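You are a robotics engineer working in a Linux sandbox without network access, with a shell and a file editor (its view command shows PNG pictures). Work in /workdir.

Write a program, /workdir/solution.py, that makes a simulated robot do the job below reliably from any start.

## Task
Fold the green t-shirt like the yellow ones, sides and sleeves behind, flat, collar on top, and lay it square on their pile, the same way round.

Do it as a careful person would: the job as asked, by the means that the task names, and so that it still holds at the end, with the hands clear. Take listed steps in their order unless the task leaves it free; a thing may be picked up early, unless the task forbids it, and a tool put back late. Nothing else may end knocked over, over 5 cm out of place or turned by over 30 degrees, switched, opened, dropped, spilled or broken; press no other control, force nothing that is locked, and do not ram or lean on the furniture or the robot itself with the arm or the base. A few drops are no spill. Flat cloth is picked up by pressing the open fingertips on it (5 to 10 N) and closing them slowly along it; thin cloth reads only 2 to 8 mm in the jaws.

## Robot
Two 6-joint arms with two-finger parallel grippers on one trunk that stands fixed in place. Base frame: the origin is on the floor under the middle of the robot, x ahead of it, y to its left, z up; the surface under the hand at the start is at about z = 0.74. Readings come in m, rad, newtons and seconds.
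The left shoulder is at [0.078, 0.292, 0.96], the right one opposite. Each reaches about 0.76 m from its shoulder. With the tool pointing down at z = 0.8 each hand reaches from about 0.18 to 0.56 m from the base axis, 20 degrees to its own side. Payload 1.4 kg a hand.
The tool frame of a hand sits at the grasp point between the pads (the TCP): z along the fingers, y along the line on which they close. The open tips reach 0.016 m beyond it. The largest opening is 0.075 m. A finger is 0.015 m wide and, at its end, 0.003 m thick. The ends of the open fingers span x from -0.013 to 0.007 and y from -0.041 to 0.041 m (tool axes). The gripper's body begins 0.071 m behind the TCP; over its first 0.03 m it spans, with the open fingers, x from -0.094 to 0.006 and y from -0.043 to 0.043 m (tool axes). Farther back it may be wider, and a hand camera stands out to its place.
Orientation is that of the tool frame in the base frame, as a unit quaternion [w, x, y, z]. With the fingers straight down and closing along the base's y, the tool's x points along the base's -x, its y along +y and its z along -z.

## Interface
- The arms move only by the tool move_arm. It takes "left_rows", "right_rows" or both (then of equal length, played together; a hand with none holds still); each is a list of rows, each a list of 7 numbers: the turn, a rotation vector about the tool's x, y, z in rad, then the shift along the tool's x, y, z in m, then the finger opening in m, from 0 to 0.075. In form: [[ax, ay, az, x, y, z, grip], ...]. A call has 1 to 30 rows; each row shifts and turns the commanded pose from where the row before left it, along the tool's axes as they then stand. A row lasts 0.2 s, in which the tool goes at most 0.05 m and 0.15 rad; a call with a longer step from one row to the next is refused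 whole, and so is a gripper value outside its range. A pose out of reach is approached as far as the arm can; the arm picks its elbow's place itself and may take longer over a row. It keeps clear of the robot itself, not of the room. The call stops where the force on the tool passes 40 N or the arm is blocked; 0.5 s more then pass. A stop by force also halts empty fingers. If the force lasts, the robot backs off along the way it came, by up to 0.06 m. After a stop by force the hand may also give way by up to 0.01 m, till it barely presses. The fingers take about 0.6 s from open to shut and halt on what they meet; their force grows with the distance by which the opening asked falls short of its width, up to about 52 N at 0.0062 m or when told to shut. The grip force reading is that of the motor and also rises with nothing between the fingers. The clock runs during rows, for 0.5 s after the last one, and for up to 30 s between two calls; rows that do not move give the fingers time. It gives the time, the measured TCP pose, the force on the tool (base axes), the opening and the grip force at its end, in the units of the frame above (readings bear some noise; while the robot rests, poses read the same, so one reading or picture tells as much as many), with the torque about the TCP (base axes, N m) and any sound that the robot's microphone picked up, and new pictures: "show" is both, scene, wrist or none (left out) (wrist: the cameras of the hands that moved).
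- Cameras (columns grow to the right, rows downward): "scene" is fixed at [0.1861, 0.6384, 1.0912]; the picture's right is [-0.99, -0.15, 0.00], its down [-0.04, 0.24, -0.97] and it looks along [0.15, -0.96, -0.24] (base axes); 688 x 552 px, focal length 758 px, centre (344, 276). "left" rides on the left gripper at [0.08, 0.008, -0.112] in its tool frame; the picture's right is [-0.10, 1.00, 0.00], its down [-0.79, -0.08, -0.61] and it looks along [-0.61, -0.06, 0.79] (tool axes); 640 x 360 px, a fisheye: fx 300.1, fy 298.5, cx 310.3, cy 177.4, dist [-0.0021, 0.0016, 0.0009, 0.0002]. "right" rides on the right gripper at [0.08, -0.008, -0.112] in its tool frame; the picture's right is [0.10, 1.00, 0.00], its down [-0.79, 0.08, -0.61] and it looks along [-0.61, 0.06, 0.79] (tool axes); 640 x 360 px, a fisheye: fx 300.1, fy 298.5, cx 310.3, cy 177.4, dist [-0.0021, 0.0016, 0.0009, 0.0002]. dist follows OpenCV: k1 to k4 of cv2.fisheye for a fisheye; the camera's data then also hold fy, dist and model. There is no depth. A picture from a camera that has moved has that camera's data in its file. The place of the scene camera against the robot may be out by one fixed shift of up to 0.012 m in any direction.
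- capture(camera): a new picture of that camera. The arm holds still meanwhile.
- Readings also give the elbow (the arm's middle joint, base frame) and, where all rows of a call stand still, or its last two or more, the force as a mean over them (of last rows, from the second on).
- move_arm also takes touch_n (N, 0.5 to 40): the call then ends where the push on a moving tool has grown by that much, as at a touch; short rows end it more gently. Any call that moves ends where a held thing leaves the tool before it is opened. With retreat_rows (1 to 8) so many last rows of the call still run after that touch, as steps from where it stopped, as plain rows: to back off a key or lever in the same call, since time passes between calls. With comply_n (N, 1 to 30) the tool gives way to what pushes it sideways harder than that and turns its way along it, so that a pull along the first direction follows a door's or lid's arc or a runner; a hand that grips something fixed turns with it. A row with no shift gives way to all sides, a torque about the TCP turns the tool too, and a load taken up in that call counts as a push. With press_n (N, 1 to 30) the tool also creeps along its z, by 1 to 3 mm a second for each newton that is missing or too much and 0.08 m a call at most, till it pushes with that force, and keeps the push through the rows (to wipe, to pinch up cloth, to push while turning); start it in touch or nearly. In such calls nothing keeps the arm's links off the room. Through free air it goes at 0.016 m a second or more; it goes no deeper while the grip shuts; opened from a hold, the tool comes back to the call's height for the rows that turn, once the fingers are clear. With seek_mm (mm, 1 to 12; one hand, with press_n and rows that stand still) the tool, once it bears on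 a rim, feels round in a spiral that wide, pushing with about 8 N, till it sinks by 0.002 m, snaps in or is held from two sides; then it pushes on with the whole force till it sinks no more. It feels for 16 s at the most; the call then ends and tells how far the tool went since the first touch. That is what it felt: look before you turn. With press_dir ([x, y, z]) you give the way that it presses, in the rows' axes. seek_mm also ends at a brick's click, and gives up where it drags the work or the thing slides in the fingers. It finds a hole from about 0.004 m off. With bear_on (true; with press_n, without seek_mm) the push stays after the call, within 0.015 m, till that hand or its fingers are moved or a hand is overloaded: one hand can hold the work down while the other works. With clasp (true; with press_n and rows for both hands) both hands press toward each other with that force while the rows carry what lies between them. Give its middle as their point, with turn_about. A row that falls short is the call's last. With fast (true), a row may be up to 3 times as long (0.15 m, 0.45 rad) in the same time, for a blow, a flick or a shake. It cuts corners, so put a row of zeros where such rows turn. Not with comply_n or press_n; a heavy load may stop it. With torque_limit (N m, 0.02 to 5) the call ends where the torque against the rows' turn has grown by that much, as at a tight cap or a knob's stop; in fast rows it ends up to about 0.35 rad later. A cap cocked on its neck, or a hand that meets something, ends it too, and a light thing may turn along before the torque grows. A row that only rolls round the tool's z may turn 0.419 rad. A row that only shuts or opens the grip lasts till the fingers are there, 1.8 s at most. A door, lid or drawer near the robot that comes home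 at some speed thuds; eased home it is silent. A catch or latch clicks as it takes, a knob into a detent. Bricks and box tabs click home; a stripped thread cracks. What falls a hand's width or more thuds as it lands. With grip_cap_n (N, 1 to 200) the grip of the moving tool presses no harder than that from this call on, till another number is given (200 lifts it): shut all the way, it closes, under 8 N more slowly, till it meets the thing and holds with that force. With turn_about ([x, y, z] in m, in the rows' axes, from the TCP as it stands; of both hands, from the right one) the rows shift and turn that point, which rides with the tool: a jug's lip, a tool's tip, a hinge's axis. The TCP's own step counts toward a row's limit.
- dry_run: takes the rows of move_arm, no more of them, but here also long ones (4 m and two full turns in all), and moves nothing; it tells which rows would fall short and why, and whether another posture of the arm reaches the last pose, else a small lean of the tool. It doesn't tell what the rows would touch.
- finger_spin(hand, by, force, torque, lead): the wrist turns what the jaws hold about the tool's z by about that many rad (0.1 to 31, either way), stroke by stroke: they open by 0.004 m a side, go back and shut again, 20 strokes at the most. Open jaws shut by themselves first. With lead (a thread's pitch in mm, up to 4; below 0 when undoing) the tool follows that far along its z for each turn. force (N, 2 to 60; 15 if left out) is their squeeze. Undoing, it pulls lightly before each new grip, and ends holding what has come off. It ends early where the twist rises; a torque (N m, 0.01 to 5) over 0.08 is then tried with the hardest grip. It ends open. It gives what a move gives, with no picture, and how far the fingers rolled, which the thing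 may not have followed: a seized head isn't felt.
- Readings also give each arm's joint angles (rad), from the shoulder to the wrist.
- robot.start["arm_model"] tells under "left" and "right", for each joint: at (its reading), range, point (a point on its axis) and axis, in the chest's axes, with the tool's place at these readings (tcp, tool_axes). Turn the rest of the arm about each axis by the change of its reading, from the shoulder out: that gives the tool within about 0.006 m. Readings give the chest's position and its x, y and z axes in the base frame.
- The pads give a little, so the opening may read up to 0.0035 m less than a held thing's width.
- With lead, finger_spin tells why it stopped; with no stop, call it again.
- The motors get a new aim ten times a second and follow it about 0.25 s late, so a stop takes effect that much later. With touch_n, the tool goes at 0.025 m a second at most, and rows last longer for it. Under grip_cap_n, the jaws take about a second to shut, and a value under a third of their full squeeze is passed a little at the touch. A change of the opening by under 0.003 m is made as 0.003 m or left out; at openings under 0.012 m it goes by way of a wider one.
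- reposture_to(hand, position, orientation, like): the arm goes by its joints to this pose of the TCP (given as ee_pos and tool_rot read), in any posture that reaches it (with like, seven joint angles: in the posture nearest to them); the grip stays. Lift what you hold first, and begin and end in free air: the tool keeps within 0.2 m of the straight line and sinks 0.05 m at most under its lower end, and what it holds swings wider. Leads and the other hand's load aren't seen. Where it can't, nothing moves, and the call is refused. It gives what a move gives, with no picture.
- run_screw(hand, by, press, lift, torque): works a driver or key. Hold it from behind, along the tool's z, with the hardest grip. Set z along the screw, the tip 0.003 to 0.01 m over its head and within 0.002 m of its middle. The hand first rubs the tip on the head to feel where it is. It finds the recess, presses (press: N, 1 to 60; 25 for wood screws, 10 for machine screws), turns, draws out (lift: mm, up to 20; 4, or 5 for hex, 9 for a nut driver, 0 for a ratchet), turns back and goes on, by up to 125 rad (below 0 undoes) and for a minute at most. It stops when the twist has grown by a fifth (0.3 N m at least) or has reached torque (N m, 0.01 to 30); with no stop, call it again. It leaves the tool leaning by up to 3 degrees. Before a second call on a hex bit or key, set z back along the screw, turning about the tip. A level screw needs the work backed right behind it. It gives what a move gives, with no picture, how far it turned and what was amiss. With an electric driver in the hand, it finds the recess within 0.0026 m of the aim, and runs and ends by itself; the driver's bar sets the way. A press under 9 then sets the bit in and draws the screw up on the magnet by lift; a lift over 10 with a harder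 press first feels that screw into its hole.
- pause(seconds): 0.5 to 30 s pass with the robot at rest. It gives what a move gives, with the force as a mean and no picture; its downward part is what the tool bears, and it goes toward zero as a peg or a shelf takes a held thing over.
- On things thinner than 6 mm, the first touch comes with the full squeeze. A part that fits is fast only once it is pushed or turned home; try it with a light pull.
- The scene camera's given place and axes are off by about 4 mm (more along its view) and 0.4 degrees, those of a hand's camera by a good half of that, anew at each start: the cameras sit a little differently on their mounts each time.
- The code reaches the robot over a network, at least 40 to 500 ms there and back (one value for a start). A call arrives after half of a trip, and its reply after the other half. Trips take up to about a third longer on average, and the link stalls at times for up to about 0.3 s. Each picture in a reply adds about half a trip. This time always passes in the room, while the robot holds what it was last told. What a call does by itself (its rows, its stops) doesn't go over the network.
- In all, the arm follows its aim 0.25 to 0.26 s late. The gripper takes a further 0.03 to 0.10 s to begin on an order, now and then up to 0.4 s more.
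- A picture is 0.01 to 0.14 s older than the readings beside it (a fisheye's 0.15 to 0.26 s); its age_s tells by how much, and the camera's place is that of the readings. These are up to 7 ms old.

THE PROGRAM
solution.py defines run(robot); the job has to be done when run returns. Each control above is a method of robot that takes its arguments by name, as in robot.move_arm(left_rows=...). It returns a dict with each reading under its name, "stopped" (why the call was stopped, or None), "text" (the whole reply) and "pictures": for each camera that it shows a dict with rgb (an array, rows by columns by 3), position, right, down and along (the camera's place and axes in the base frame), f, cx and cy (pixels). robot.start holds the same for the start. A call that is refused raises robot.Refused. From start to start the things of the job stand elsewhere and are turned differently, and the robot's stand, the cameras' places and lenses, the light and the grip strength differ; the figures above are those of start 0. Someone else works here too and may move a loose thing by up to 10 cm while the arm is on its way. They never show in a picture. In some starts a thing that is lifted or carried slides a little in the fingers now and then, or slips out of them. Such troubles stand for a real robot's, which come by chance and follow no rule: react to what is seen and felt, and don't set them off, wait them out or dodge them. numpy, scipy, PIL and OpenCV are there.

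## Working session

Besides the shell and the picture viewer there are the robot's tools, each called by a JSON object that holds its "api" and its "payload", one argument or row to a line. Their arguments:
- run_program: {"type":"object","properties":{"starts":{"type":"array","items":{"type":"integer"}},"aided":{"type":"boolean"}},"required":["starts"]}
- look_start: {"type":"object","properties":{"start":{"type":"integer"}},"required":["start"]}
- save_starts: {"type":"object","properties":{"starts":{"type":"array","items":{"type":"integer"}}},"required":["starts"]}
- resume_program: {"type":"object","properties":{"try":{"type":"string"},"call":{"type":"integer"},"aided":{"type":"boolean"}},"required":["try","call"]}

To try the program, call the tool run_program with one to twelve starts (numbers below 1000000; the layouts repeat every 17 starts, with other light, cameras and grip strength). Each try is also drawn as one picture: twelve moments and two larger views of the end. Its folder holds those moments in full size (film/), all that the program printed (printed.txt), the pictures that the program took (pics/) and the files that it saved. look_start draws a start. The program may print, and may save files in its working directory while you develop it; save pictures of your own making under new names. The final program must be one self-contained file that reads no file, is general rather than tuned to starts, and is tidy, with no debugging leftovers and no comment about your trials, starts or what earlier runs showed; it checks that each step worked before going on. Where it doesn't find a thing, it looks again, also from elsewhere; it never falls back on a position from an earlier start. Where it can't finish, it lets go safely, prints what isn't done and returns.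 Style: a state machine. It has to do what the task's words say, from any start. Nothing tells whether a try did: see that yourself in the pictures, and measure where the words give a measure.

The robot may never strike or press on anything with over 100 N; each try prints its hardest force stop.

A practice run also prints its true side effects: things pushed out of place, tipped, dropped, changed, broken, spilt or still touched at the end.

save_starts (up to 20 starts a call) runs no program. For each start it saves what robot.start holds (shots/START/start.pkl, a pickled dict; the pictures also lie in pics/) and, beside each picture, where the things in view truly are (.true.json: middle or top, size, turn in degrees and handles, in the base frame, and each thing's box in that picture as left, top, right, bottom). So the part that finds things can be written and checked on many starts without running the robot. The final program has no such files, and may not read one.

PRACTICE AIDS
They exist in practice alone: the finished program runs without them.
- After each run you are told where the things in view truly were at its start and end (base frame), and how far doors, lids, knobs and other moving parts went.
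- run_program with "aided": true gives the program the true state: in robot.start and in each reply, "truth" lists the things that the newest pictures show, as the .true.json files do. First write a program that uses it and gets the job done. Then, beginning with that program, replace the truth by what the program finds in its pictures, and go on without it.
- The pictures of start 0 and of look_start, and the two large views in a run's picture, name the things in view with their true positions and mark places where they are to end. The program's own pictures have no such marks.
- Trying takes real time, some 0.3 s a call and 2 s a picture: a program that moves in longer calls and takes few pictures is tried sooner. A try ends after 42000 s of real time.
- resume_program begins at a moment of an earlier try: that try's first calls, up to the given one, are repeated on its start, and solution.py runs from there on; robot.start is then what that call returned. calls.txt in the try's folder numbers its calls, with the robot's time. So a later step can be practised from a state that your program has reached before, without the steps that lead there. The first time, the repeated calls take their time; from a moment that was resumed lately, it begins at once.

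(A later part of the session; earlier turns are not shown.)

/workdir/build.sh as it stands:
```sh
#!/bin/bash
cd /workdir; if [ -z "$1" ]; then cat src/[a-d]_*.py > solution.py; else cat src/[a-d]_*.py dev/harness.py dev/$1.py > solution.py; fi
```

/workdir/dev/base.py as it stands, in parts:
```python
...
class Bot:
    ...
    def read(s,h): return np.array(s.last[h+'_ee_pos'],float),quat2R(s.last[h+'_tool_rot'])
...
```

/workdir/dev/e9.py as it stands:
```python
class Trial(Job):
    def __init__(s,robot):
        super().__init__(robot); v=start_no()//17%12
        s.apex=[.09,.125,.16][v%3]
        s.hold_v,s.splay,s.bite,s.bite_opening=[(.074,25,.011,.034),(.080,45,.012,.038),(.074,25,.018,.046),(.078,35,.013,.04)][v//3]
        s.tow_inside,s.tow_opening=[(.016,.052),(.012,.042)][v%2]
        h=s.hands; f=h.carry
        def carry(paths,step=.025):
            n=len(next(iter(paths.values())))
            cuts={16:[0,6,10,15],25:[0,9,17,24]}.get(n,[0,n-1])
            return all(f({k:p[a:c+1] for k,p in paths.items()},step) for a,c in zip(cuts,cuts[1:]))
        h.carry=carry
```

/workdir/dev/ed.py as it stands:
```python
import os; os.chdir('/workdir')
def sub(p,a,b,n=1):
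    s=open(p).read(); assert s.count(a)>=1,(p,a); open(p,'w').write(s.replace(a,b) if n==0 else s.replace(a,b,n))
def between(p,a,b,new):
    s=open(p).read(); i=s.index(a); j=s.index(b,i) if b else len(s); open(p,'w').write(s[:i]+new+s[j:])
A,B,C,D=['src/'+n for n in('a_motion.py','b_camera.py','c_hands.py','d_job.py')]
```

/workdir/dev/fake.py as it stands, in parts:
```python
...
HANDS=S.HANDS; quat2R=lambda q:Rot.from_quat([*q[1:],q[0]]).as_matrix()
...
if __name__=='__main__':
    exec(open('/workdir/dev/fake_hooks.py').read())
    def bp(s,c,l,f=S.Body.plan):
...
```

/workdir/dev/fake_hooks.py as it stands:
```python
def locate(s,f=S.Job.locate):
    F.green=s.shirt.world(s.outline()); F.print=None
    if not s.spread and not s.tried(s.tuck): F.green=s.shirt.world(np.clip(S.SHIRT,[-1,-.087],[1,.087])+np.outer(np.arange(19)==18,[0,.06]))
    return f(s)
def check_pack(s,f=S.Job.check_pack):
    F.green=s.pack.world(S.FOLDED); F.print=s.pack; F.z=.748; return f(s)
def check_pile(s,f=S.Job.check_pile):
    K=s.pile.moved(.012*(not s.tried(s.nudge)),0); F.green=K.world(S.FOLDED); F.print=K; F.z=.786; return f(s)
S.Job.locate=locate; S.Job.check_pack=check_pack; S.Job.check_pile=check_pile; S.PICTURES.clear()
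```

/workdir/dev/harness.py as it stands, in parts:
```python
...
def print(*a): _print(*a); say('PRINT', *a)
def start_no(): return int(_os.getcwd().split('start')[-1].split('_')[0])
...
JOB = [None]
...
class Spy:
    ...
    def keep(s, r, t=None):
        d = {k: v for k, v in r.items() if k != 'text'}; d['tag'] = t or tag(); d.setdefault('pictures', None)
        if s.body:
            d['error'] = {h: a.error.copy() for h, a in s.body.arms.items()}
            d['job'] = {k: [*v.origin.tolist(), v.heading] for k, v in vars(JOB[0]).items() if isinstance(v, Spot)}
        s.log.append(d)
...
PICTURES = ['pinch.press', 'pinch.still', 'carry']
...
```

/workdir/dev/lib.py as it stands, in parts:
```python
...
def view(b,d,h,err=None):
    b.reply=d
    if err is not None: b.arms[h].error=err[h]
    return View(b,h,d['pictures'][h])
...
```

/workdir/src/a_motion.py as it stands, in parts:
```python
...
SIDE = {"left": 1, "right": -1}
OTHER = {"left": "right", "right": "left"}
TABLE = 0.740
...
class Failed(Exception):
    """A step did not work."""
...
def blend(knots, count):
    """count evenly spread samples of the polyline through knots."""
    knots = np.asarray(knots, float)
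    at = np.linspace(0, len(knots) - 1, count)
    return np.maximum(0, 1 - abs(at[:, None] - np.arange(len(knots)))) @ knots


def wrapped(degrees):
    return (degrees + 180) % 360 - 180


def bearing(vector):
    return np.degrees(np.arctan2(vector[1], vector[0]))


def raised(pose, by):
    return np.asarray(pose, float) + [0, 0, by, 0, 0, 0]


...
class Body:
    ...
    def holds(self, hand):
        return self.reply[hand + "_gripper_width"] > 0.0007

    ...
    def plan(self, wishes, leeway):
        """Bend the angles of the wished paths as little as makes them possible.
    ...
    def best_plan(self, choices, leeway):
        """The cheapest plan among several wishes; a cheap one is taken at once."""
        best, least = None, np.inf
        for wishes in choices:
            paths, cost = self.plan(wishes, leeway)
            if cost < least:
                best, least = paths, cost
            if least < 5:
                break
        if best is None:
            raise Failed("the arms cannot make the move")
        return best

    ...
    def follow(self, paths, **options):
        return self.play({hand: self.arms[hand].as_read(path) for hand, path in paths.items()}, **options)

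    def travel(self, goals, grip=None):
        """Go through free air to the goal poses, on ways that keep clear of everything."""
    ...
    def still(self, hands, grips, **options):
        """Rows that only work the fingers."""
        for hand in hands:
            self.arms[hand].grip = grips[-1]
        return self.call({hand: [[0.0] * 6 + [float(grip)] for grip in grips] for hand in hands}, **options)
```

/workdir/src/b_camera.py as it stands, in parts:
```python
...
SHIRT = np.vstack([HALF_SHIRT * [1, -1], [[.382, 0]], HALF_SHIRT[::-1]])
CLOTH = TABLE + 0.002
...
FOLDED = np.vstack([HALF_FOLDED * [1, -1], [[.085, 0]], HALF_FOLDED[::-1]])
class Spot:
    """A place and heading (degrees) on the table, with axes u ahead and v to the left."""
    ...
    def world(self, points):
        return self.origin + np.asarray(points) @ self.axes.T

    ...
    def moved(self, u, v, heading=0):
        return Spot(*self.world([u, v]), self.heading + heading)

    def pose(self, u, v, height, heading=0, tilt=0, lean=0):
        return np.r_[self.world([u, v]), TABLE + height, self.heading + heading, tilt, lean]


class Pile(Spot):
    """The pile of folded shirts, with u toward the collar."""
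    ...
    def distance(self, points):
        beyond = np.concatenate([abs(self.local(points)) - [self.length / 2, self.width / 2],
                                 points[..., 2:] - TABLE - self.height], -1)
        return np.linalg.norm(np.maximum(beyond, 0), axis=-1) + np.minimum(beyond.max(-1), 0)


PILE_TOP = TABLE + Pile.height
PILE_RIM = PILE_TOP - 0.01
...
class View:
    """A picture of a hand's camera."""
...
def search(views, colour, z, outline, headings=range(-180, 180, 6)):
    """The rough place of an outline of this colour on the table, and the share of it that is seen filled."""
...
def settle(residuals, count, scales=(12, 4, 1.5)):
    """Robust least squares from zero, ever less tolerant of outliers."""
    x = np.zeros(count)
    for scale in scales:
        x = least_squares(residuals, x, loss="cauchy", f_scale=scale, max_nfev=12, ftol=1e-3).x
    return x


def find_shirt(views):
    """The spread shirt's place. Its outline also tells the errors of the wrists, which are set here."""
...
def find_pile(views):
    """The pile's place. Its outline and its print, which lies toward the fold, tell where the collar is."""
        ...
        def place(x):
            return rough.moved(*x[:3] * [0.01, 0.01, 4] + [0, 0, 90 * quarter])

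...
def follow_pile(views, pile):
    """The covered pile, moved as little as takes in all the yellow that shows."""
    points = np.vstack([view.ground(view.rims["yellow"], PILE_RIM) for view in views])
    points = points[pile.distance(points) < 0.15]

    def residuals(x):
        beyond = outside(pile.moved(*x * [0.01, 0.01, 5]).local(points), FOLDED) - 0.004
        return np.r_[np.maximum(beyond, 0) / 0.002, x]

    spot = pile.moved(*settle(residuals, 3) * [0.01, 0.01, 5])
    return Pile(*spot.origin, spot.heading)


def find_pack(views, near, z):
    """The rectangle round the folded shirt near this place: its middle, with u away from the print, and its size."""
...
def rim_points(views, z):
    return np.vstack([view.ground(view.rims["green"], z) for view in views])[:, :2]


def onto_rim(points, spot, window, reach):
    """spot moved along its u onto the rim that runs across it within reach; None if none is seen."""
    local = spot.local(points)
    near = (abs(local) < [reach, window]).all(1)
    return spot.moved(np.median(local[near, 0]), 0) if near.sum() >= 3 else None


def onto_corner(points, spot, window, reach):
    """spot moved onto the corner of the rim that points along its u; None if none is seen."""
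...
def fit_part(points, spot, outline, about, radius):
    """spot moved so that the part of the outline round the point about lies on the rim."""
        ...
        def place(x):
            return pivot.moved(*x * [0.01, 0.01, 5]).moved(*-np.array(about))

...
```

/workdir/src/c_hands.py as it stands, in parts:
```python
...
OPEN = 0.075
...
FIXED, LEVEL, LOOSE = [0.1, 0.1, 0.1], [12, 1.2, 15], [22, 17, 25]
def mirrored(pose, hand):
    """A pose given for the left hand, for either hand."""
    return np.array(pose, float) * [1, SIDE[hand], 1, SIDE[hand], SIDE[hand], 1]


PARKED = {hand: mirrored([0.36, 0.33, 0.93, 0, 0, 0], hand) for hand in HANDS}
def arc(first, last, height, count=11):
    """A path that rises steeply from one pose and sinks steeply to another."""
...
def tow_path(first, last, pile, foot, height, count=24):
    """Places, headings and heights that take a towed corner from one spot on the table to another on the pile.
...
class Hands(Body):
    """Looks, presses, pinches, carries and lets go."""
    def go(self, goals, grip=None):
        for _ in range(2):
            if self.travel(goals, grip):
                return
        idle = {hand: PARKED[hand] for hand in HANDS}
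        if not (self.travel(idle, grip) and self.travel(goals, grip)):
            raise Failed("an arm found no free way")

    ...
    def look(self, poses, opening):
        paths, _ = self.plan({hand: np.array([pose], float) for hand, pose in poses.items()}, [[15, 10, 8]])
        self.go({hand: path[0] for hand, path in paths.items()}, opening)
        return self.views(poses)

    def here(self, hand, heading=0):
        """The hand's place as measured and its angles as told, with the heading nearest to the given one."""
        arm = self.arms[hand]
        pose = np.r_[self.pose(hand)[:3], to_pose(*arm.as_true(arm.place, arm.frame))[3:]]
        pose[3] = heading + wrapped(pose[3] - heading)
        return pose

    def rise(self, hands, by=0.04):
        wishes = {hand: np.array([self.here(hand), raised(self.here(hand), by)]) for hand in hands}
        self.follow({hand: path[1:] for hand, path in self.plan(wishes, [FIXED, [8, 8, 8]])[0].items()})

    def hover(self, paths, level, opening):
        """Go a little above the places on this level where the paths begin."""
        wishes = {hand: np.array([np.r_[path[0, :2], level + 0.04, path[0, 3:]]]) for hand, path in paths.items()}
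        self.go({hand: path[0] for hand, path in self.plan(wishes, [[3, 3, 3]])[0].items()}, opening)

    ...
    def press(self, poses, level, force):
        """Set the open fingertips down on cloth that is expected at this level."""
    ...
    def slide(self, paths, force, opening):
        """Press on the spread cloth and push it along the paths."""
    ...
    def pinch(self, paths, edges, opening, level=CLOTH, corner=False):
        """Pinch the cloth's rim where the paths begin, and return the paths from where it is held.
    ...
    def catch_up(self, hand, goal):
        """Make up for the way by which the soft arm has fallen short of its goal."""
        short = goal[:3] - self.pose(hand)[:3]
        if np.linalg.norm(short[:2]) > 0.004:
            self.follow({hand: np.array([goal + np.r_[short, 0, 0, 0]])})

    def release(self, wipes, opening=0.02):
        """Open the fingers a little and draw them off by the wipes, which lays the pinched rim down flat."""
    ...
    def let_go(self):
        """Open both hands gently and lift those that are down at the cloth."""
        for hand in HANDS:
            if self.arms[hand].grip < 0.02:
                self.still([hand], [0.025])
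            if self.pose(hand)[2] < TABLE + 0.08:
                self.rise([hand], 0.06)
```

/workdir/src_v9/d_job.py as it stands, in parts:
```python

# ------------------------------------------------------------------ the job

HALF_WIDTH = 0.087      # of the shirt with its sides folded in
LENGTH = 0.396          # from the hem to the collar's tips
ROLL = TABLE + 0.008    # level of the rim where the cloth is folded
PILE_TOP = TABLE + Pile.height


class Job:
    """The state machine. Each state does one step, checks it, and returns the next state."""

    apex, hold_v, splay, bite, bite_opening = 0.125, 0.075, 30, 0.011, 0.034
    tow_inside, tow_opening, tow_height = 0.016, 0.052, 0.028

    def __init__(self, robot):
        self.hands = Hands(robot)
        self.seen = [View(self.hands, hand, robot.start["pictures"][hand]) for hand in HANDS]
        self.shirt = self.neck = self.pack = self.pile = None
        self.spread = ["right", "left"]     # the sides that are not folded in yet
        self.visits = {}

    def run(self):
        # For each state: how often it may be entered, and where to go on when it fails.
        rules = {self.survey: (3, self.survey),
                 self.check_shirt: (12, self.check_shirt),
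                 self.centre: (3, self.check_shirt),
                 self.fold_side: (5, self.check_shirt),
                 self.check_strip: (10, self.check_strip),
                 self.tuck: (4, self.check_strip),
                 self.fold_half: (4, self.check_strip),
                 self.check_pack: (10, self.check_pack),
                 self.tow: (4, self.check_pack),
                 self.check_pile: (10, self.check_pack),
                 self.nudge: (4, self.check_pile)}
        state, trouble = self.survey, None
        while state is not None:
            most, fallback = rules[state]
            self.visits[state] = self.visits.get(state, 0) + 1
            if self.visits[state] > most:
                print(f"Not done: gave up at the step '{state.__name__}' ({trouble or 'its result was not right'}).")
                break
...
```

View /workdir/dev/v.png

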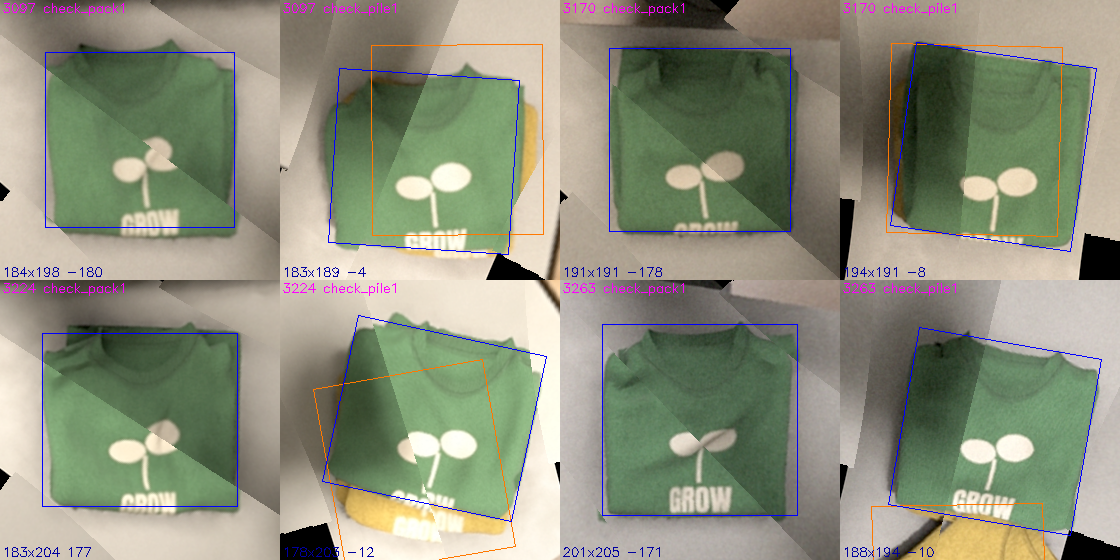

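```bash
cd /workdir && python - <<'EOF'
exec(open('dev/ed.py').read())
sub(B,'''pile.moved(*x * [0.01, 0.01, 5]).local''','''pile.moved(*0.01 * x).local''')
sub(B,'''    spot = pile.moved(*settle(residuals, 3) * [0.01, 0.01, 5])
    return Pile(*spot.origin, spot.heading)''','''    return Pile(*pile.world(0.01 * settle(residuals, 2)), pile.heading)''')
sub(B,'covered pile, moved as','covered pile, shifted as')
open(D,'w').write('''

# ------------------------------------------------------------------ the job

HALF_WIDTH = 0.085      # of the shirt with its sides folded in
LENGTH = 0.396          # from the hem to the collar's tips
ROLL = 0.01             # height of the rim where the cloth is folded
CORNERS = np.array([[-.5, -.5], [.5, -.5], [.5, .5], [-.5, .5]])
# Where a pinch takes all layers of the folded shirt: u and v as shares of its size, and the outward direction.
HOLDS = [(-.5, -.5, -135), (-.5, .5, 135), (-.5, 0, 180), (0, -.5, -90), (0, .5, 90), (.22, -.5, -90), (.22, .5, 90)]


class Job:
    """The state machine. Each state does one step, checks it, and returns the next state."""

    apex, hold_v, splay, bite, bite_opening, overhang = 0.16, 0.074, 25, 0.011, 0.034, 0.018
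    tow_inside, tow_opening, tow_height, tow_tilt = 0.016, 0.052, 0.11, 25
    square_within = 0.012

    def __init__(self, robot):
        self.hands = Hands(robot)
        self.seen = [View(self.hands, hand, robot.start["pictures"][hand]) for hand in HANDS]
        self.shirt = self.neck = self.bulge = self.pack = self.size = None
        self.spread = ["right", "left"]     # the sides that are not folded in yet
        self.visits = {}

    def run(self):
        # For each state: how often it may be entered, and where to go on when it fails.
        rules = {self.survey: (3, self.survey),
                 self.check_shirt: (12, self.check_shirt),
                 self.centre: (4, self.check_shirt),
                 self.fold_side: (6, self.check_shirt),
                 self.check_strip: (10, self.check_strip),
                 self.tuck: (4, self.check_strip),
                 self.fold_half: (4, self.check_strip),
                 self.check_pack: (8, self.check_pack),
                 self.tow: (4, self.check_pack),
                 self.check_pile: (8, self.check_pack),
                 self.square: (3, self.check_pile)}
        state = self.survey
        while state is not None:
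            most, fallback = rules[state]
            self.visits[state] = self.tried(state) + 1
            if self.tried(state) > most:
                print(f"Not done: the shirt is not folded and square on the pile; the step '{state.__name__}' did not work.")
                break
            try:
                state = state()
            except (Failed, self.hands.robot.Refused) as error:
                print(f"{state.__name__}: {error}")
                state = fallback
                self.hands.let_go()
        self.hands.travel(PARKED, OPEN)

    def tried(self, state):
        return self.visits.get(state, 0)

    @property
    def pile(self):
        return self.hands.pile

    # Looking

    def look_over(self, place):
        """Both hands look down on the table round this place."""
        shift = np.r_[np.clip(place - np.array([0.43, 0]), [-0.08, -0.05], [0.04, 0.05]), 0, 0, 0, 0]
        poses = {hand: [0.43, 0.17, 0.98, -78, 10, -5] if hand in self.spread else [0.43, 0.145, 0.96, -78, 10, 2]
                 for hand in HANDS}
        self.seen = self.hands.look({hand: mirrored(pose, hand) + shift for hand, pose in poses.items()}, 0.02)
        return self.seen

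    def look_round(self, place):
        """The right hand looks down on this place from two opposite sides."""
        out = Spot(*place, bearing(place - self.hands.arms["right"].foot))
        poses = [out.pose(-0.05, -side * 0.03, 0.28, 85 * side, -12 * side, -10) for side in (1, -1)]
        poses.sort(key=lambda pose: abs(pose[3] - self.hands.here("right", out.heading)[3]))
        self.seen = [self.hands.look({"right": pose}, OPEN)[0] for pose in poses]
        return self.seen

    def set_pile(self, views):
        pile = find_pile(views)
        if pile is None:
            raise Failed("the pile is not in sight")
        self.hands.pile = pile

    def set_pack(self, near, level):
        pack, size = find_pack(self.look_round(near), near, level + ROLL)
        if pack is None:
            raise Failed("the folded shirt is not in sight")
        self.pack, self.size = pack, size

    def outline(self):
        """The shirt's outline with the sides folded so far."""
        low, high = (SIDE[side] * (1 if side in self.spread else HALF_WIDTH) for side in ("right", "left"))
        return np.clip(SHIRT, [-1, low], [1, high])

    def locate(self):
        """Look again where the shirt lies."""
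        views, outline = self.look_over(self.shirt.world([0.2, 0])), self.outline()
        rough, score = search(views, "green", CLOTH, outline, self.shirt.heading + np.arange(-30, 31, 3))
        if score < 0.4:
            raise Failed("the green shirt is not in sight")
        self.shirt = fit_part(rim_points(views, CLOTH), rough, outline, [0.2, 0], 0.3)

    def work_spot(self):
        """Where both hands reach all of the shirt and it is clear of the pile."""
        rim = blend(SHIRT, 60)
        for y in np.arange(0.008, 0.1, 0.008):
            spot = Spot(0.25, y, -1)
            if self.pile.distance(np.c_[spot.world(rim), [TABLE] * len(rim)]).min() > 0.022:
                break
        return spot.moved(0, -0.012) if self.spread == ["left"] else spot

    def off_centre(self):
        hem, collar = self.work_spot().local(self.shirt.world([[0, 0], [LENGTH, 0]]))
        slack = 1 + 0.3 * self.tried(self.centre) + 0.5 * (2 - len(self.spread))
        return max(abs(hem[0]) / 0.018, abs(hem[1]) / 0.025, abs(collar[1]) / 0.035) > slack

    # States

    def survey(self):
        """Find the shirt and the pile; each new try looks from elsewhere."""
        aside = [(0, 0), (0.07, 0.08), (-0.04, -0.08)][self.tried(self.survey) - 1]
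        views = self.seen + self.hands.look({"left": [0.37 + aside[0], 0.06 + aside[1], 0.96, -10, 0, 0],
                                             "right": [0.33 + aside[0], -0.40 + aside[1], 1.0, -5, 0, 0]}, OPEN)
        rough, score = search(views, "yellow", PILE_RIM, FOLDED)
        if score < 0.2:
            raise Failed("the pile is not in sight")
        pile_views = self.look_round(rough.origin)
        self.shirt = find_shirt(views + self.look_over(np.add([0.43, 0], aside)))
        if self.shirt is None:
            raise Failed("the green shirt is not in sight")
        self.set_pile(pile_views)
        return self.centre if self.off_centre() else self.fold_side

    def check_shirt(self):
        self.locate()
        return self.centre if self.off_centre() else self.fold_side if self.spread else self.check_strip

    def centre(self):
        """Slide the shirt to the work spot, pressing where it is drawn rather than pushed."""
        shirt, goal = self.shirt, self.work_spot()
        cloth = np.mgrid[0.02:0.38:0.04, -0.14:0.15:0.04].reshape(2, -1).T
        moves = shirt.local(goal.world(cloth)) - cloth
        moves /= np.linalg.norm(moves, axis=1, keepdims=True) + 0.01

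        def pushing(u):
            offsets = cloth - np.c_[0 * cloth[:, 0] + u, 0.115 * np.sign(cloth[:, 1])]
            return (np.linalg.norm(offsets, axis=1) + (offsets * moves).sum(1)).sum()

        def way(hand, u):
            k, v = SIDE[hand], 0.115 if hand in self.spread else 0.062
            first, last = (spot.pose(u, k * v, 0, -45 * k) for spot in (shirt, goal))
            return blend([first, last + 0.1 * (last - first)], 7)

        choices = [{hand: way(hand, u) for hand in HANDS} for u in sorted((0.05, 0.13, 0.22, 0.3), key=pushing)]
        self.hands.slide(self.hands.best_plan(choices, [[25, 1, 20]] * 2), 6, 0.045)
        self.shirt = goal
        return self.check_shirt

    def fold_side(self):
        """Fold one side onto the back: its own hand takes the cuff, the other one the hem's corner."""
        side = self.spread[0]
        k, other, points = SIDE[side], OTHER[side], rim_points(self.seen, CLOTH)
        sleeve = fit_part(points, self.shirt, SHIRT, [0.285, k * 0.21], 0.07)
        hem = fit_part(points, self.shirt, SHIRT, [0.02, k * 0.14], 0.07)
        edges = {side: sleeve.moved(0.283, k * 0.2275, k * 121), other: hem.moved(0.024, k * 0.1505, k * 90)}
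        cuff = arc(edges[side].pose(-0.007, 0, 0, -90 * k, 0, 5), self.shirt.pose(0.29, -k * 0.018, 0.02, -20 * k, 0, 10), 0.1)
        choices = [{side: cuff, other: arc(edges[other].pose(-0.007, 0, 0, (about - 90) * k),
                                           hem.pose(0.024, k * 0.047, 0.016, about * k, tilt * k), 0.038)}
                   for about, tilt in ((0, 15), (165, -15))]
        paths = self.hands.pinch(self.hands.best_plan(choices, [LEVEL, LOOSE, LOOSE]), edges, 0.028)
        self.spread.pop(0)
        self.lay_over({hand: paths[hand] for hand in (other, side)}, self.shirt.axes @ [0, -k])
        return self.check_shirt if self.spread else self.check_strip

    def lay_over(self, paths, onward):
        """Carry a flap over and let it go. If that is cut short, the hands that still hold finish one by one."""
        hands, wipe = self.hands, np.r_[0.03 * onward, 0.016]
        if hands.carry(paths):
            hands.release({hand: wipe for hand in paths})
            return
        for hand, path in sorted(paths.items(), key=lambda item: hands.holds(item[0])):
            if hands.holds(hand):
                done = np.linalg.norm(path[:-1, :3] - hands.pose(hand)[:3], axis=1).argmin()
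                rest = blend(np.vstack([hands.here(hand, path[done, 3]), path[done + 1:]]), len(path))
                hands.carry(hands.plan({hand: rest}, [FIXED, LOOSE, LOOSE])[0])
            hands.release({hand: wipe})
            hands.travel({hand: PARKED[hand]})

    def check_strip(self):
        """With both sides folded in, nothing may stand out sideways."""
        self.locate()
        self.neck = fit_part(rim_points(self.seen, CLOTH), self.shirt, SHIRT, [0.39, 0], 0.065)
        local = np.vstack([points[SIDE[view.hand] * points[:, 1] > 0] for view in self.seen
                           for points in [self.shirt.local(rim_points([view], TABLE + ROLL))]])
        local = local[(abs(local - [0.2, 0]) < [0.24, 0.27]).all(1)]
        if len(local) < 20:
            raise Failed("the green shirt is not in sight")
        self.bulge = local[np.argsort(abs(local[:, 1]))[-3]]
        if abs(self.bulge[1]) > HALF_WIDTH + 0.028 and self.tried(self.tuck) < 4:
            return self.tuck
        return self.centre if self.off_centre() else self.fold_half

    def tuck(self):
        """Fold in what still stands out."""
        u, v = self.bulge
        hand = "left" if v > 0 else "right"
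        k, u = SIDE[hand], max(u, 0.028) if u < 0.2 else u - 0.012
        edge = self.shirt.moved(u, v, 90 * k)
        edge = onto_rim(rim_points(self.seen, CLOTH), edge, 0.01, 0.04) or edge
        beyond = abs(self.shirt.local(edge.origin)[1]) - HALF_WIDTH
        path = arc(edge.pose(-0.007, 0, 0, -90 * k),
                   self.shirt.pose(u, k * min(HALF_WIDTH + 0.03 - beyond, 0.055), 0.018, 0, 15 * k), 0.65 * beyond)
        self.hands.go({OTHER[hand]: PARKED[OTHER[hand]]})
        paths = self.hands.best_plan([{hand: path}], [LEVEL, LOOSE, LOOSE])
        self.lay_over(self.hands.pinch(paths, {hand: edge}, 0.028), -edge.axes[:, 0])
        return self.check_strip

    def fold_half(self):
        """Take the shoulders and lay them on the hem, which brings the front and the collar to the top."""
        hands = self.hands
        hem = fit_part(rim_points(self.seen, CLOTH + 0.003), self.shirt, self.outline(), [0.02, 0], 0.13)
        edges = {hand: self.neck.moved(0.3854 - 0.418 * (self.hold_v - 0.064), k * self.hold_v, k * self.splay) for hand, k in SIDE.items()}
        wishes = {}
        for hand, k in SIDE.items():
            first = edges[hand].pose(-self.bite, 0, 0, -90 * k, 0, 20)
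            u, v = self.neck.local(edges[hand].world([-self.bite - self.bite_opening / 2, 0]))
            last = hem.pose(LENGTH - u - self.overhang, self.neck.local(first[:2])[1], 0.03, -95 * k, 20 * k, 25)
            wishes[hand] = first + np.outer(blend([0, 0.07, 0.26, 0.5, 0.77, 1], 16), last - first)
            wishes[hand][:, 2] += self.apex * blend([0, 0.4, 0.76, 0.88, 0.52, 0], 16)
        paths = hands.pinch(hands.best_plan([wishes], [LEVEL, LOOSE, LOOSE]), edges, self.bite_opening, CLOTH + 0.001)
        if not hands.carry(paths, 0.028):
            done = np.linalg.norm(paths["right"][:, :3] - hands.pose("right")[:3], axis=1).argmin()
            if done < 12:
                hands.follow({hand: raised(path[done::-1], 0.008) for hand, path in paths.items()})
                hands.release({hand: np.r_[self.neck.axes @ [0.02, 0], 0.016] for hand in HANDS})
                raise Failed("the shoulders did not get over, and were laid back")
            hands.follow({hand: path[done:] for hand, path in paths.items()})
        hands.release({hand: np.r_[hem.axes @ [-0.032, 0.01 * k], 0.016] for hand, k in SIDE.items()}, 0.024)
        self.pack = hem.moved(0.08, 0, 180)
        return self.check_pack

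    def check_pack(self):
        """Look where the pile and the folded shirt are now."""
        self.hands.go({"left": PARKED["left"]})
        if not self.tried(self.tow):
            self.set_pile(self.look_round(self.pile.origin))
        self.set_pack(self.pack.origin, TABLE)
        return self.check_pile if np.linalg.norm(self.pile.local(self.pack.origin)) < 0.07 else self.tow

    def tow(self):
        """Draw the folded shirt by a corner of its fold round in a curve and up onto the pile."""
        hands, pack, pile = self.hands, self.pack, self.pile
        corner = onto_corner(rim_points(self.seen, TABLE + ROLL), pack.moved(*-self.size / 2, -135), 0.04, 0.06)
        if corner is None:
            raise Failed("the folded shirt's corner is not in sight")
        wish = corner.pose(-self.tow_inside, -0.008, 0, 75, 0, 8)
        hands.pinch(hands.best_plan([{"right": wish[None]}], [LEVEL]), {"right": corner}, self.tow_opening, TABLE + ROLL, corner=True)
        start = hands.here("right")
        held = pack.local(start[:2] - 0.01 * corner.axes[:, 0])
        turning = wrapped(pile.heading - pack.heading + 90) - 90
        first = Spot(*start[:2], pack.heading + bearing(held))
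        last = Spot(*pile.world(held), first.heading + turning)
        places, headings, heights = tow_path(first, last, pile, hands.arms["right"].foot, self.tow_height)
        count = len(places)
        wish = np.c_[places, TABLE + heights, start[3] + headings - headings[0] + blend([0, 12, 12, 12, 12], count),
                     self.tow_tilt * blend([0, 0.4, 1, 1, 1], count), [8] * count]
        wish[0] = start
        paths, _ = hands.plan({"right": wish}, [FIXED] + [[10, 20, 20]] * 6)
        arrived = hands.carry(paths, 0.022)
        if arrived:
            hands.catch_up("right", paths["right"][-1])
        done = np.linalg.norm(places - hands.pose("right")[:2], axis=1).argmin()
        towed = Spot(*places[done], headings[done])
        self.pack = towed.moved(-np.linalg.norm(held), 0, -bearing(held))
        hands.release({"right": np.r_[towed.axes @ [0.04, 0], 0.012]}, 0.035)
        return self.check_pile if arrived else self.check_pack

    def check_pile(self):
        """The shirt has to lie square on the pile, the same way round, and be of its size."""
        self.set_pack(self.pile.origin, PILE_TOP)
        self.hands.pile = follow_pile(self.seen, self.pile)
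        corners = self.pile.local(self.pack.world(CORNERS * self.size))
        if abs(corners - CORNERS * self.size).max() > self.square_within and self.tried(self.square) < 3 and self.pulls():
            return self.square
        off = abs(corners - CORNERS * [Pile.length, Pile.width]).max()
        print("Done: the folded shirt lies square on the pile." if off < 0.025 else
              "Not done: the folded shirt lies on the pile, but not square with it.",
              f"It measures {100 * self.size[1]:.1f} by {100 * self.size[0]:.1f} cm; its edges are up to {100 * off:.1f} cm off the pile's.")
        return None

    def pulls(self):
        """Holds on the rim, each with the pull there that would help to square the shirt; the best comes first."""
        gyration, found = 0.075, []
        needed = np.r_[self.pack.local(self.pile.origin), gyration * np.radians(wrapped(self.pile.heading - self.pack.heading))]
        for u, v, outward in HOLDS:
            edge = self.pack.moved(*self.size * [u, v], outward)
            effect = np.vstack([np.eye(2), self.size[::-1] * [-v, u] / gyration])
            ways = np.radians(outward + np.arange(-50, 51, 10))
            motions = np.c_[np.cos(ways), np.sin(ways)] @ effect.T
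            motions /= np.linalg.norm(motions, axis=1, keepdims=True)
            motion = max(motions, key=needed.dot)
            if motion @ needed > 0.7 * np.linalg.norm(needed):
                found.append((motion @ needed, edge, self.pack.axes @ (motion @ needed * motion @ effect), outward % 90 != 0))
        return [pull[1:] for pull in sorted(found, key=lambda pull: -pull[0])]

    def square(self):
        """Pinch the folded shirt's rim and draw it into line with the pile."""
        for edge, pull, corner in self.pulls():
            choices = []
            for side in (1, -1):
                first = edge.pose(-0.018, 0, Pile.height + 0.008, 90 * side)
                last = raised(first, 0.012) + np.r_[pull - 0.01 * edge.axes[:, 0], 0, 0, 10 * side, 0]
                choices.append({"right": arc(first, last, 0.01, 5)})
            try:
                paths = self.hands.best_plan(choices, [LEVEL, [5, 15, 15]])
            except Failed:
                continue
            paths = self.hands.pinch(paths, {"right": edge}, 0.05, PILE_TOP + ROLL, corner)
            if self.hands.carry(paths, 0.012):
                self.hands.catch_up("right", paths["right"][-1])
            self.hands.release({"right": np.r_[0.04 * edge.axes[:, 0], 0.012]}, 0.035)
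            return self.check_pile
        raise Failed("the hand does not reach the shirt's rim")


def run(robot):
    Job(robot).run()
''')
sub('dev/harness.py',"for k, v in vars(JOB[0]).items() if","for k, v in dict(vars(JOB[0]), pile=JOB[0].pile).items() if")
open('dev/e10.py','w').write('''class Trial(Job):
    def __init__(s,robot):
        super().__init__(robot); v=start_no()//17%12
        s.tow_height=[.09,.11,.13,.15][v%4]; s.tow_tilt=[12,25,40][v//4]
        s.apex=[.15,.175][v%2]
        s.hold_v,s.splay,s.bite,s.bite_opening=[(.074,25,.011,.034),(.068,25,.009,.03),(.072,15,.010,.032)][v%3]
        s.square_within=.009
        h=s.hands; f=h.carry
        def carry(paths,step=.025):
            n=len(next(iter(paths.values())))
            cuts={16:[0,9,13,15],25:[0,10,15,18,21,24]}.get(n,[0,n-1])
            return all(f({k:p[a:c+1] for k,p in paths.items()},step) for a,c in zip(cuts,cuts[1:]))
        h.carry=carry
''')
open('dev/fake_hooks.py','w').write('''def locate(s,f=S.Job.locate):
    F.green=s.shirt.world(s.outline()); F.print=None
    if not s.spread and not s.tried(s.tuck) and k%2: F.green=s.shirt.world(np.clip(S.SHIRT,[-1,-.087],[1,.087])+np.outer(np.arange(19)==18,[0,.06]))
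    return f(s)
PK=np.array([[-.093,-.088],[.075,-.088],[.093,-.05],[.093,.05],[.075,.088],[-.093,.088]])
def check_pack(s,f=S.Job.check_pack):
    F.green=s.pack.world(PK); F.print=s.pack; F.z=.75; return f(s)
def check_pile(s,f=S.Job.check_pile):
    K=s.pile.moved(*np.random.RandomState(k+s.tried(s.square)).randn(3)*[.012,.012,6]*(s.tried(s.square)<2)); F.green=K.world(PK); F.print=K; F.z=.791; return f(s)
S.Job.locate=locate; S.Job.check_pack=check_pack; S.Job.check_pile=check_pile; S.PICTURES.clear()
''')
EOF
./build.sh e10; export OMP_NUM_THREADS=1; time (python dev/fake.py 0 18 36 54 72 90 108 126 144 > /tmp/f1.txt 2>&1 & python dev/fake.py 162 180 198 12 30 48 66 84 > /tmp/f2.txt 2>&1; wait); cat /tmp/f1.txt /tmp/f2.txt | cut -c1-420
```

```text
Done: the folded shirt lies square on the pile. It measures 17.9 by 18.8 cm; its edges are up to 0.6 cm off the pile's.
0 0 t=157 cpu=12 ["PRINT Done: the folded shirt lies square on the pile. It measures 17.9 by 18.8 cm; its edges are up to 0.6 cm off the pile's."] 
Done: the folded shirt lies square on the pile. It measures 17.9 by 18.9 cm; its edges are up to 0.6 cm off the pile's.
18 1 t=157 cpu=15 ["PRINT Done: the folded shirt lies square on the pile. It measures 17.9 by 18.9 cm; its edges are up to 0.6 cm off the pile's."] square2.best_plan:37.8
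Done: the folded shirt lies square on the pile. It measures 17.8 by 18.9 cm; its edges are up to 0.6 cm off the pile's.
36 2 t=146 cpu=13 ["PRINT Done: the folded shirt lies square on the pile. It measures 17.8 by 18.9 cm; its edges are up to 0.6 cm off the pile's."] 
Done: the folded shirt lies square on the pile. It measures 17.9 by 19.0 cm; its edges are up to 0.5 cm off the pile's.
54 3 t=156 cpu=14 ["PRINT Done: the folded shirt lies square on the pile. It measures 17.9 by 19.0 cm; its edges are up to 0.5 cm off the pile's."] square1.best_plan:69.1
Done: the folded shirt lies square on the pile. It measures 17.9 by 18.9 cm; its edges are up to 0.6 cm off the pile's.
72 4 t=156 cpu=13 ["PRINT Done: the folded shirt lies square on the pile. It measures 17.9 by 18.9 cm; its edges are up to 0.6 cm off the pile's."] square1.best_plan:85.9
Done: the folded shirt lies square on the pile. It measures 17.9 by 18.9 cm; its edges are up to 0.6 cm off the pile's.
90 5 t=159 cpu=13 ["PRINT Done: the folded shirt lies square on the pile. It measures 17.9 by 18.9 cm; its edges are up to 0.6 cm off the pile's."] square1.best_plan:20.7 square2.best_plan:20.2
Done: the folded shirt lies square on the pile. It measures 17.9 by 18.9 cm; its edges are up to 0.6 cm off the pile's.
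108 6 t=158 cpu=13 ["PRINT Done: the folded shirt lies square on the pile. It measures 17.9 by 18.9 cm; its edges are up to 0.6 cm off the pile's."] tow1.release:inf square1.best_plan:53.0
Done: the folded shirt lies square on the pile. It measures 17.9 by 19.0 cm; its edges are up to 0.5 cm off the pile's.
126 7 t=155 cpu=10 ["PRINT Done: the folded shirt lies square on the pile. It measures 17.9 by 19.0 cm; its edges are up to 0.5 cm off the pile's."] square2.best_plan:22.3
Done: the folded shirt lies square on the pile. It measures 17.9 by 18.9 cm; its edges are up to 0.6 cm off the pile's.
144 8 t=158 cpu=9 ["PRINT Done: the folded shirt lies square on the pile. It measures 17.9 by 18.9 cm; its edges are up to 0.6 cm off the pile's."] tow1:12.2 square1.best_plan:inf square2.best_plan:80.2
Done: the folded shirt lies square on the pile. It measures 18.1 by 18.9 cm; its edges are up to 0.6 cm off the pile's.
162 9 t=156 cpu=14 ["PRINT Done: the folded shirt lies square on the pile. It measures 18.1 by 18.9 cm; its edges are up to 0.6 cm off the pile's."] tow1:13.2
Done: the folded shirt lies square on the pile. It measures 17.9 by 18.9 cm; its edges are up to 0.6 cm off the pile's.
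180 10 t=156 cpu=12 ["PRINT Done: the folded shirt lies square on the pile. It measures 17.9 by 18.9 cm; its edges are up to 0.6 cm off the pile's."] tow1:15.2
Done: the folded shirt lies square on the pile. It measures 17.9 by 19.0 cm; its edges are up to 1.3 cm off the pile's.
198 11 t=122 cpu=11 ["PRINT Done: the folded shirt lies square on the pile. It measures 17.9 by 19.0 cm; its edges are up to 1.3 cm off the pile's."] 
Done: the folded shirt lies square on the pile. It measures 17.9 by 18.9 cm; its edges are up to 0.6 cm off the pile's.
12 12 t=158 cpu=13 ["PRINT Done: the folded shirt lies square on the pile. It measures 17.9 by 18.9 cm; its edges are up to 0.6 cm off the pile's."] square1.release:inf
Done: the folded shirt lies square on the pile. It measures 17.9 by 18.9 cm; its edges are up to 1.2 cm off the pile's.
30 13 t=139 cpu=12 ["PRINT Done: the folded shirt lies square on the pile. It measures 17.9 by 18.9 cm; its edges are up to 1.2 cm off the pile's."] 
Done: the folded shirt lies square on the pile. It measures 17.9 by 18.9 cm; its edges are up to 0.6 cm off the pile's.
48 14 t=158 cpu=11 ["PRINT Done: the folded shirt lies square on the pile. It measures 17.9 by 18.9 cm; its edges are up to 0.6 cm off the pile's."] square1.best_plan:88.6 square2.best_plan:126.7
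Done: the folded shirt lies square on the pile. It measures 18.0 by 18.9 cm; its edges are up to 0.6 cm off the pile's.
66 15 t=155 cpu=9 ["PRINT Done: the folded shirt lies square on the pile. It measures 18.0 by 18.9 cm; its edges are up to 0.6 cm off the pile's."] 
Done: the folded shirt lies square on the pile. It measures 17.8 by 18.8 cm; its edges are up to 0.6 cm off the pile's.
84 16 t=157 cpu=10 ["PRINT Done: the folded shirt lies square on the pile. It measures 17.8 by 18.8 cm; its edges are up to 0.6 cm off the pile's."] square1.best_plan:80.3
real	1m54.445s
user	3m21.378s
sys	0m5.764s
```

```bash
cd /workdir && python - <<'EOF'
exec(open('dev/ed.py').read())
sub(A,'best, least = None, np.inf','best, least = None, 45')
sub(D,'''        hands.pinch(hands.best_plan([{"right": wish[None]}], [LEVEL]), {"right": corner}, self.tow_opening, TABLE + ROLL, corner=True)
        start = hands.here("right")
        held = pack.local(start[:2] - 0.01 * corner.axes[:, 0])
''','''        paths = hands.best_plan([{"right": wish[None]}], [LEVEL])
        (aim,) = hands.pinch(paths, {"right": corner}, self.tow_opening, TABLE + ROLL, corner=True)["right"]
        start = hands.here("right")
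        held = pack.local((wish + start - aim)[:2] - 0.01 * corner.axes[:, 0])
''')
open('dev/e11.py','w').write('''class Trial(Job):
    def run(s):
        h=s.hands; P={k:mirrored([.3,.24,.74,-60,0,30],k)[None]+[0,.05,0,0,0,0] for k in HANDS}
        h.hover(P,CLOTH,.034); h.press({k:p[0] for k,p in P.items()},CLOTH+.004,7); h.still(HANDS,[0.0]); h.rise(HANDS)
''')
EOF
./build.sh e11
```

```text
(no output)
```

{"api": "run_program", "payload": {
  "starts": [14],
  "aided": true
}}

```text
start 14: the program ran to its end; ended at 8 s after 6 calls; force stops 0; side effects: none; picture: runs/015_start14/film.png
truly, at the start (base frame, m): green t-shirt middle [0.423, 0.011, 0.742], its own corners (two of the hem, then the upper outer ends) [[0.19, -0.091, 0.742], [0.256, 0.203, 0.742], [0.572, 0.214, 0.743], [0.471, -0.236, 0.743]], the middle of its top edge [0.598, -0.028, 0.742], 100% lying open; folded yellow t-shirt middle [0.488, -0.454, 0.77], turned -114.0 degrees; folded yellow t-shirt middle [0.49, -0.452, 0.75], turned -116.0 degrees
truly, at the end (base frame, m): green t-shirt middle [0.423, 0.011, 0.742], its own corners (two of the hem, then the upper outer ends) [[0.19, -0.091, 0.742], [0.256, 0.203, 0.742], [0.572, 0.214, 0.743], [0.471, -0.236, 0.743]], the middle of its top edge [0.598, -0.028, 0.742], 100% lying open; folded yellow t-shirt middle [0.488, -0.454, 0.77], turned -114.0 degrees; folded yellow t-shirt middle [0.49, -0.452, 0.75], turned -116.0 degrees
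```

```bash
cd /workdir && cat runs/015_start14/say.txt
```

```text
  KNOW shirt None neck None pack None pile None bulge None
1 hover.go n=5 t=1.9 rt=5 | l [295,290,781,-59,-1,29] d[-5,0,-1] F[3,0,0] w=33.6/0 | r [295,-194,779,59,1,29] d[-5,-4,-3] F[3,1,-1] w=33.6/0
2 press n=3 t=3.2 rt=8 | l [299,290,755,-60,0,30] d[-1,0,1] F[0,0,2] w=33.6/0 | r [299,-190,755,60,0,30] d[-1,0,1] F[0,0,0] w=33.6/0
3 press n=5 t=4.8 rt=12 | l [299,290,747,-60,0,30] d[-1,0,-7] F[-6,3,29] w=33.3/0 | r [304,-189,758,60,-1,31] d[4,1,4] F[2,-1,-1] w=33.6/0
4 press n=3 t=6.0 rt=15 | r [300,-189,752,60,0,30] d[0,1,-2] F[-5,-4,21] w=33.3/0
5 still n=1 t=7.1 rt=18 | l [303,290,747,-60,1,30] d[2,1,4] F[-4,6,26] w=0.0/42 | r [309,-193,752,60,-2,30] d[8,-3,4] F[-2,-4,16] w=0.0/42
6 rise n=2 t=8.2 rt=21 | l [311,292,788,-60,2,31] d[8,2,1] F[0,0,-1] w=0.0/43 | r [316,-189,794,60,-2,32] d[7,4,2] F[0,1,-1] w=0.0/42
```

```bash
cd /workdir && ./build.sh e10 && OMP_NUM_THREADS=1 python dev/fake.py 4145 | cut -c1-200
```

```text
Done: the folded shirt lies square on the pile. It measures 18.0 by 18.9 cm; its edges are up to 0.6 cm off the pile's.
4145 14 t=173 cpu=15 ["PRINT Done: the folded shirt lies square on the pile. It measures 18.0 by 18.9 cm; its edges are up to 0.6 cm off the pile's."] square1.best_plan:20.6 square2.best_plan:69.2
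```

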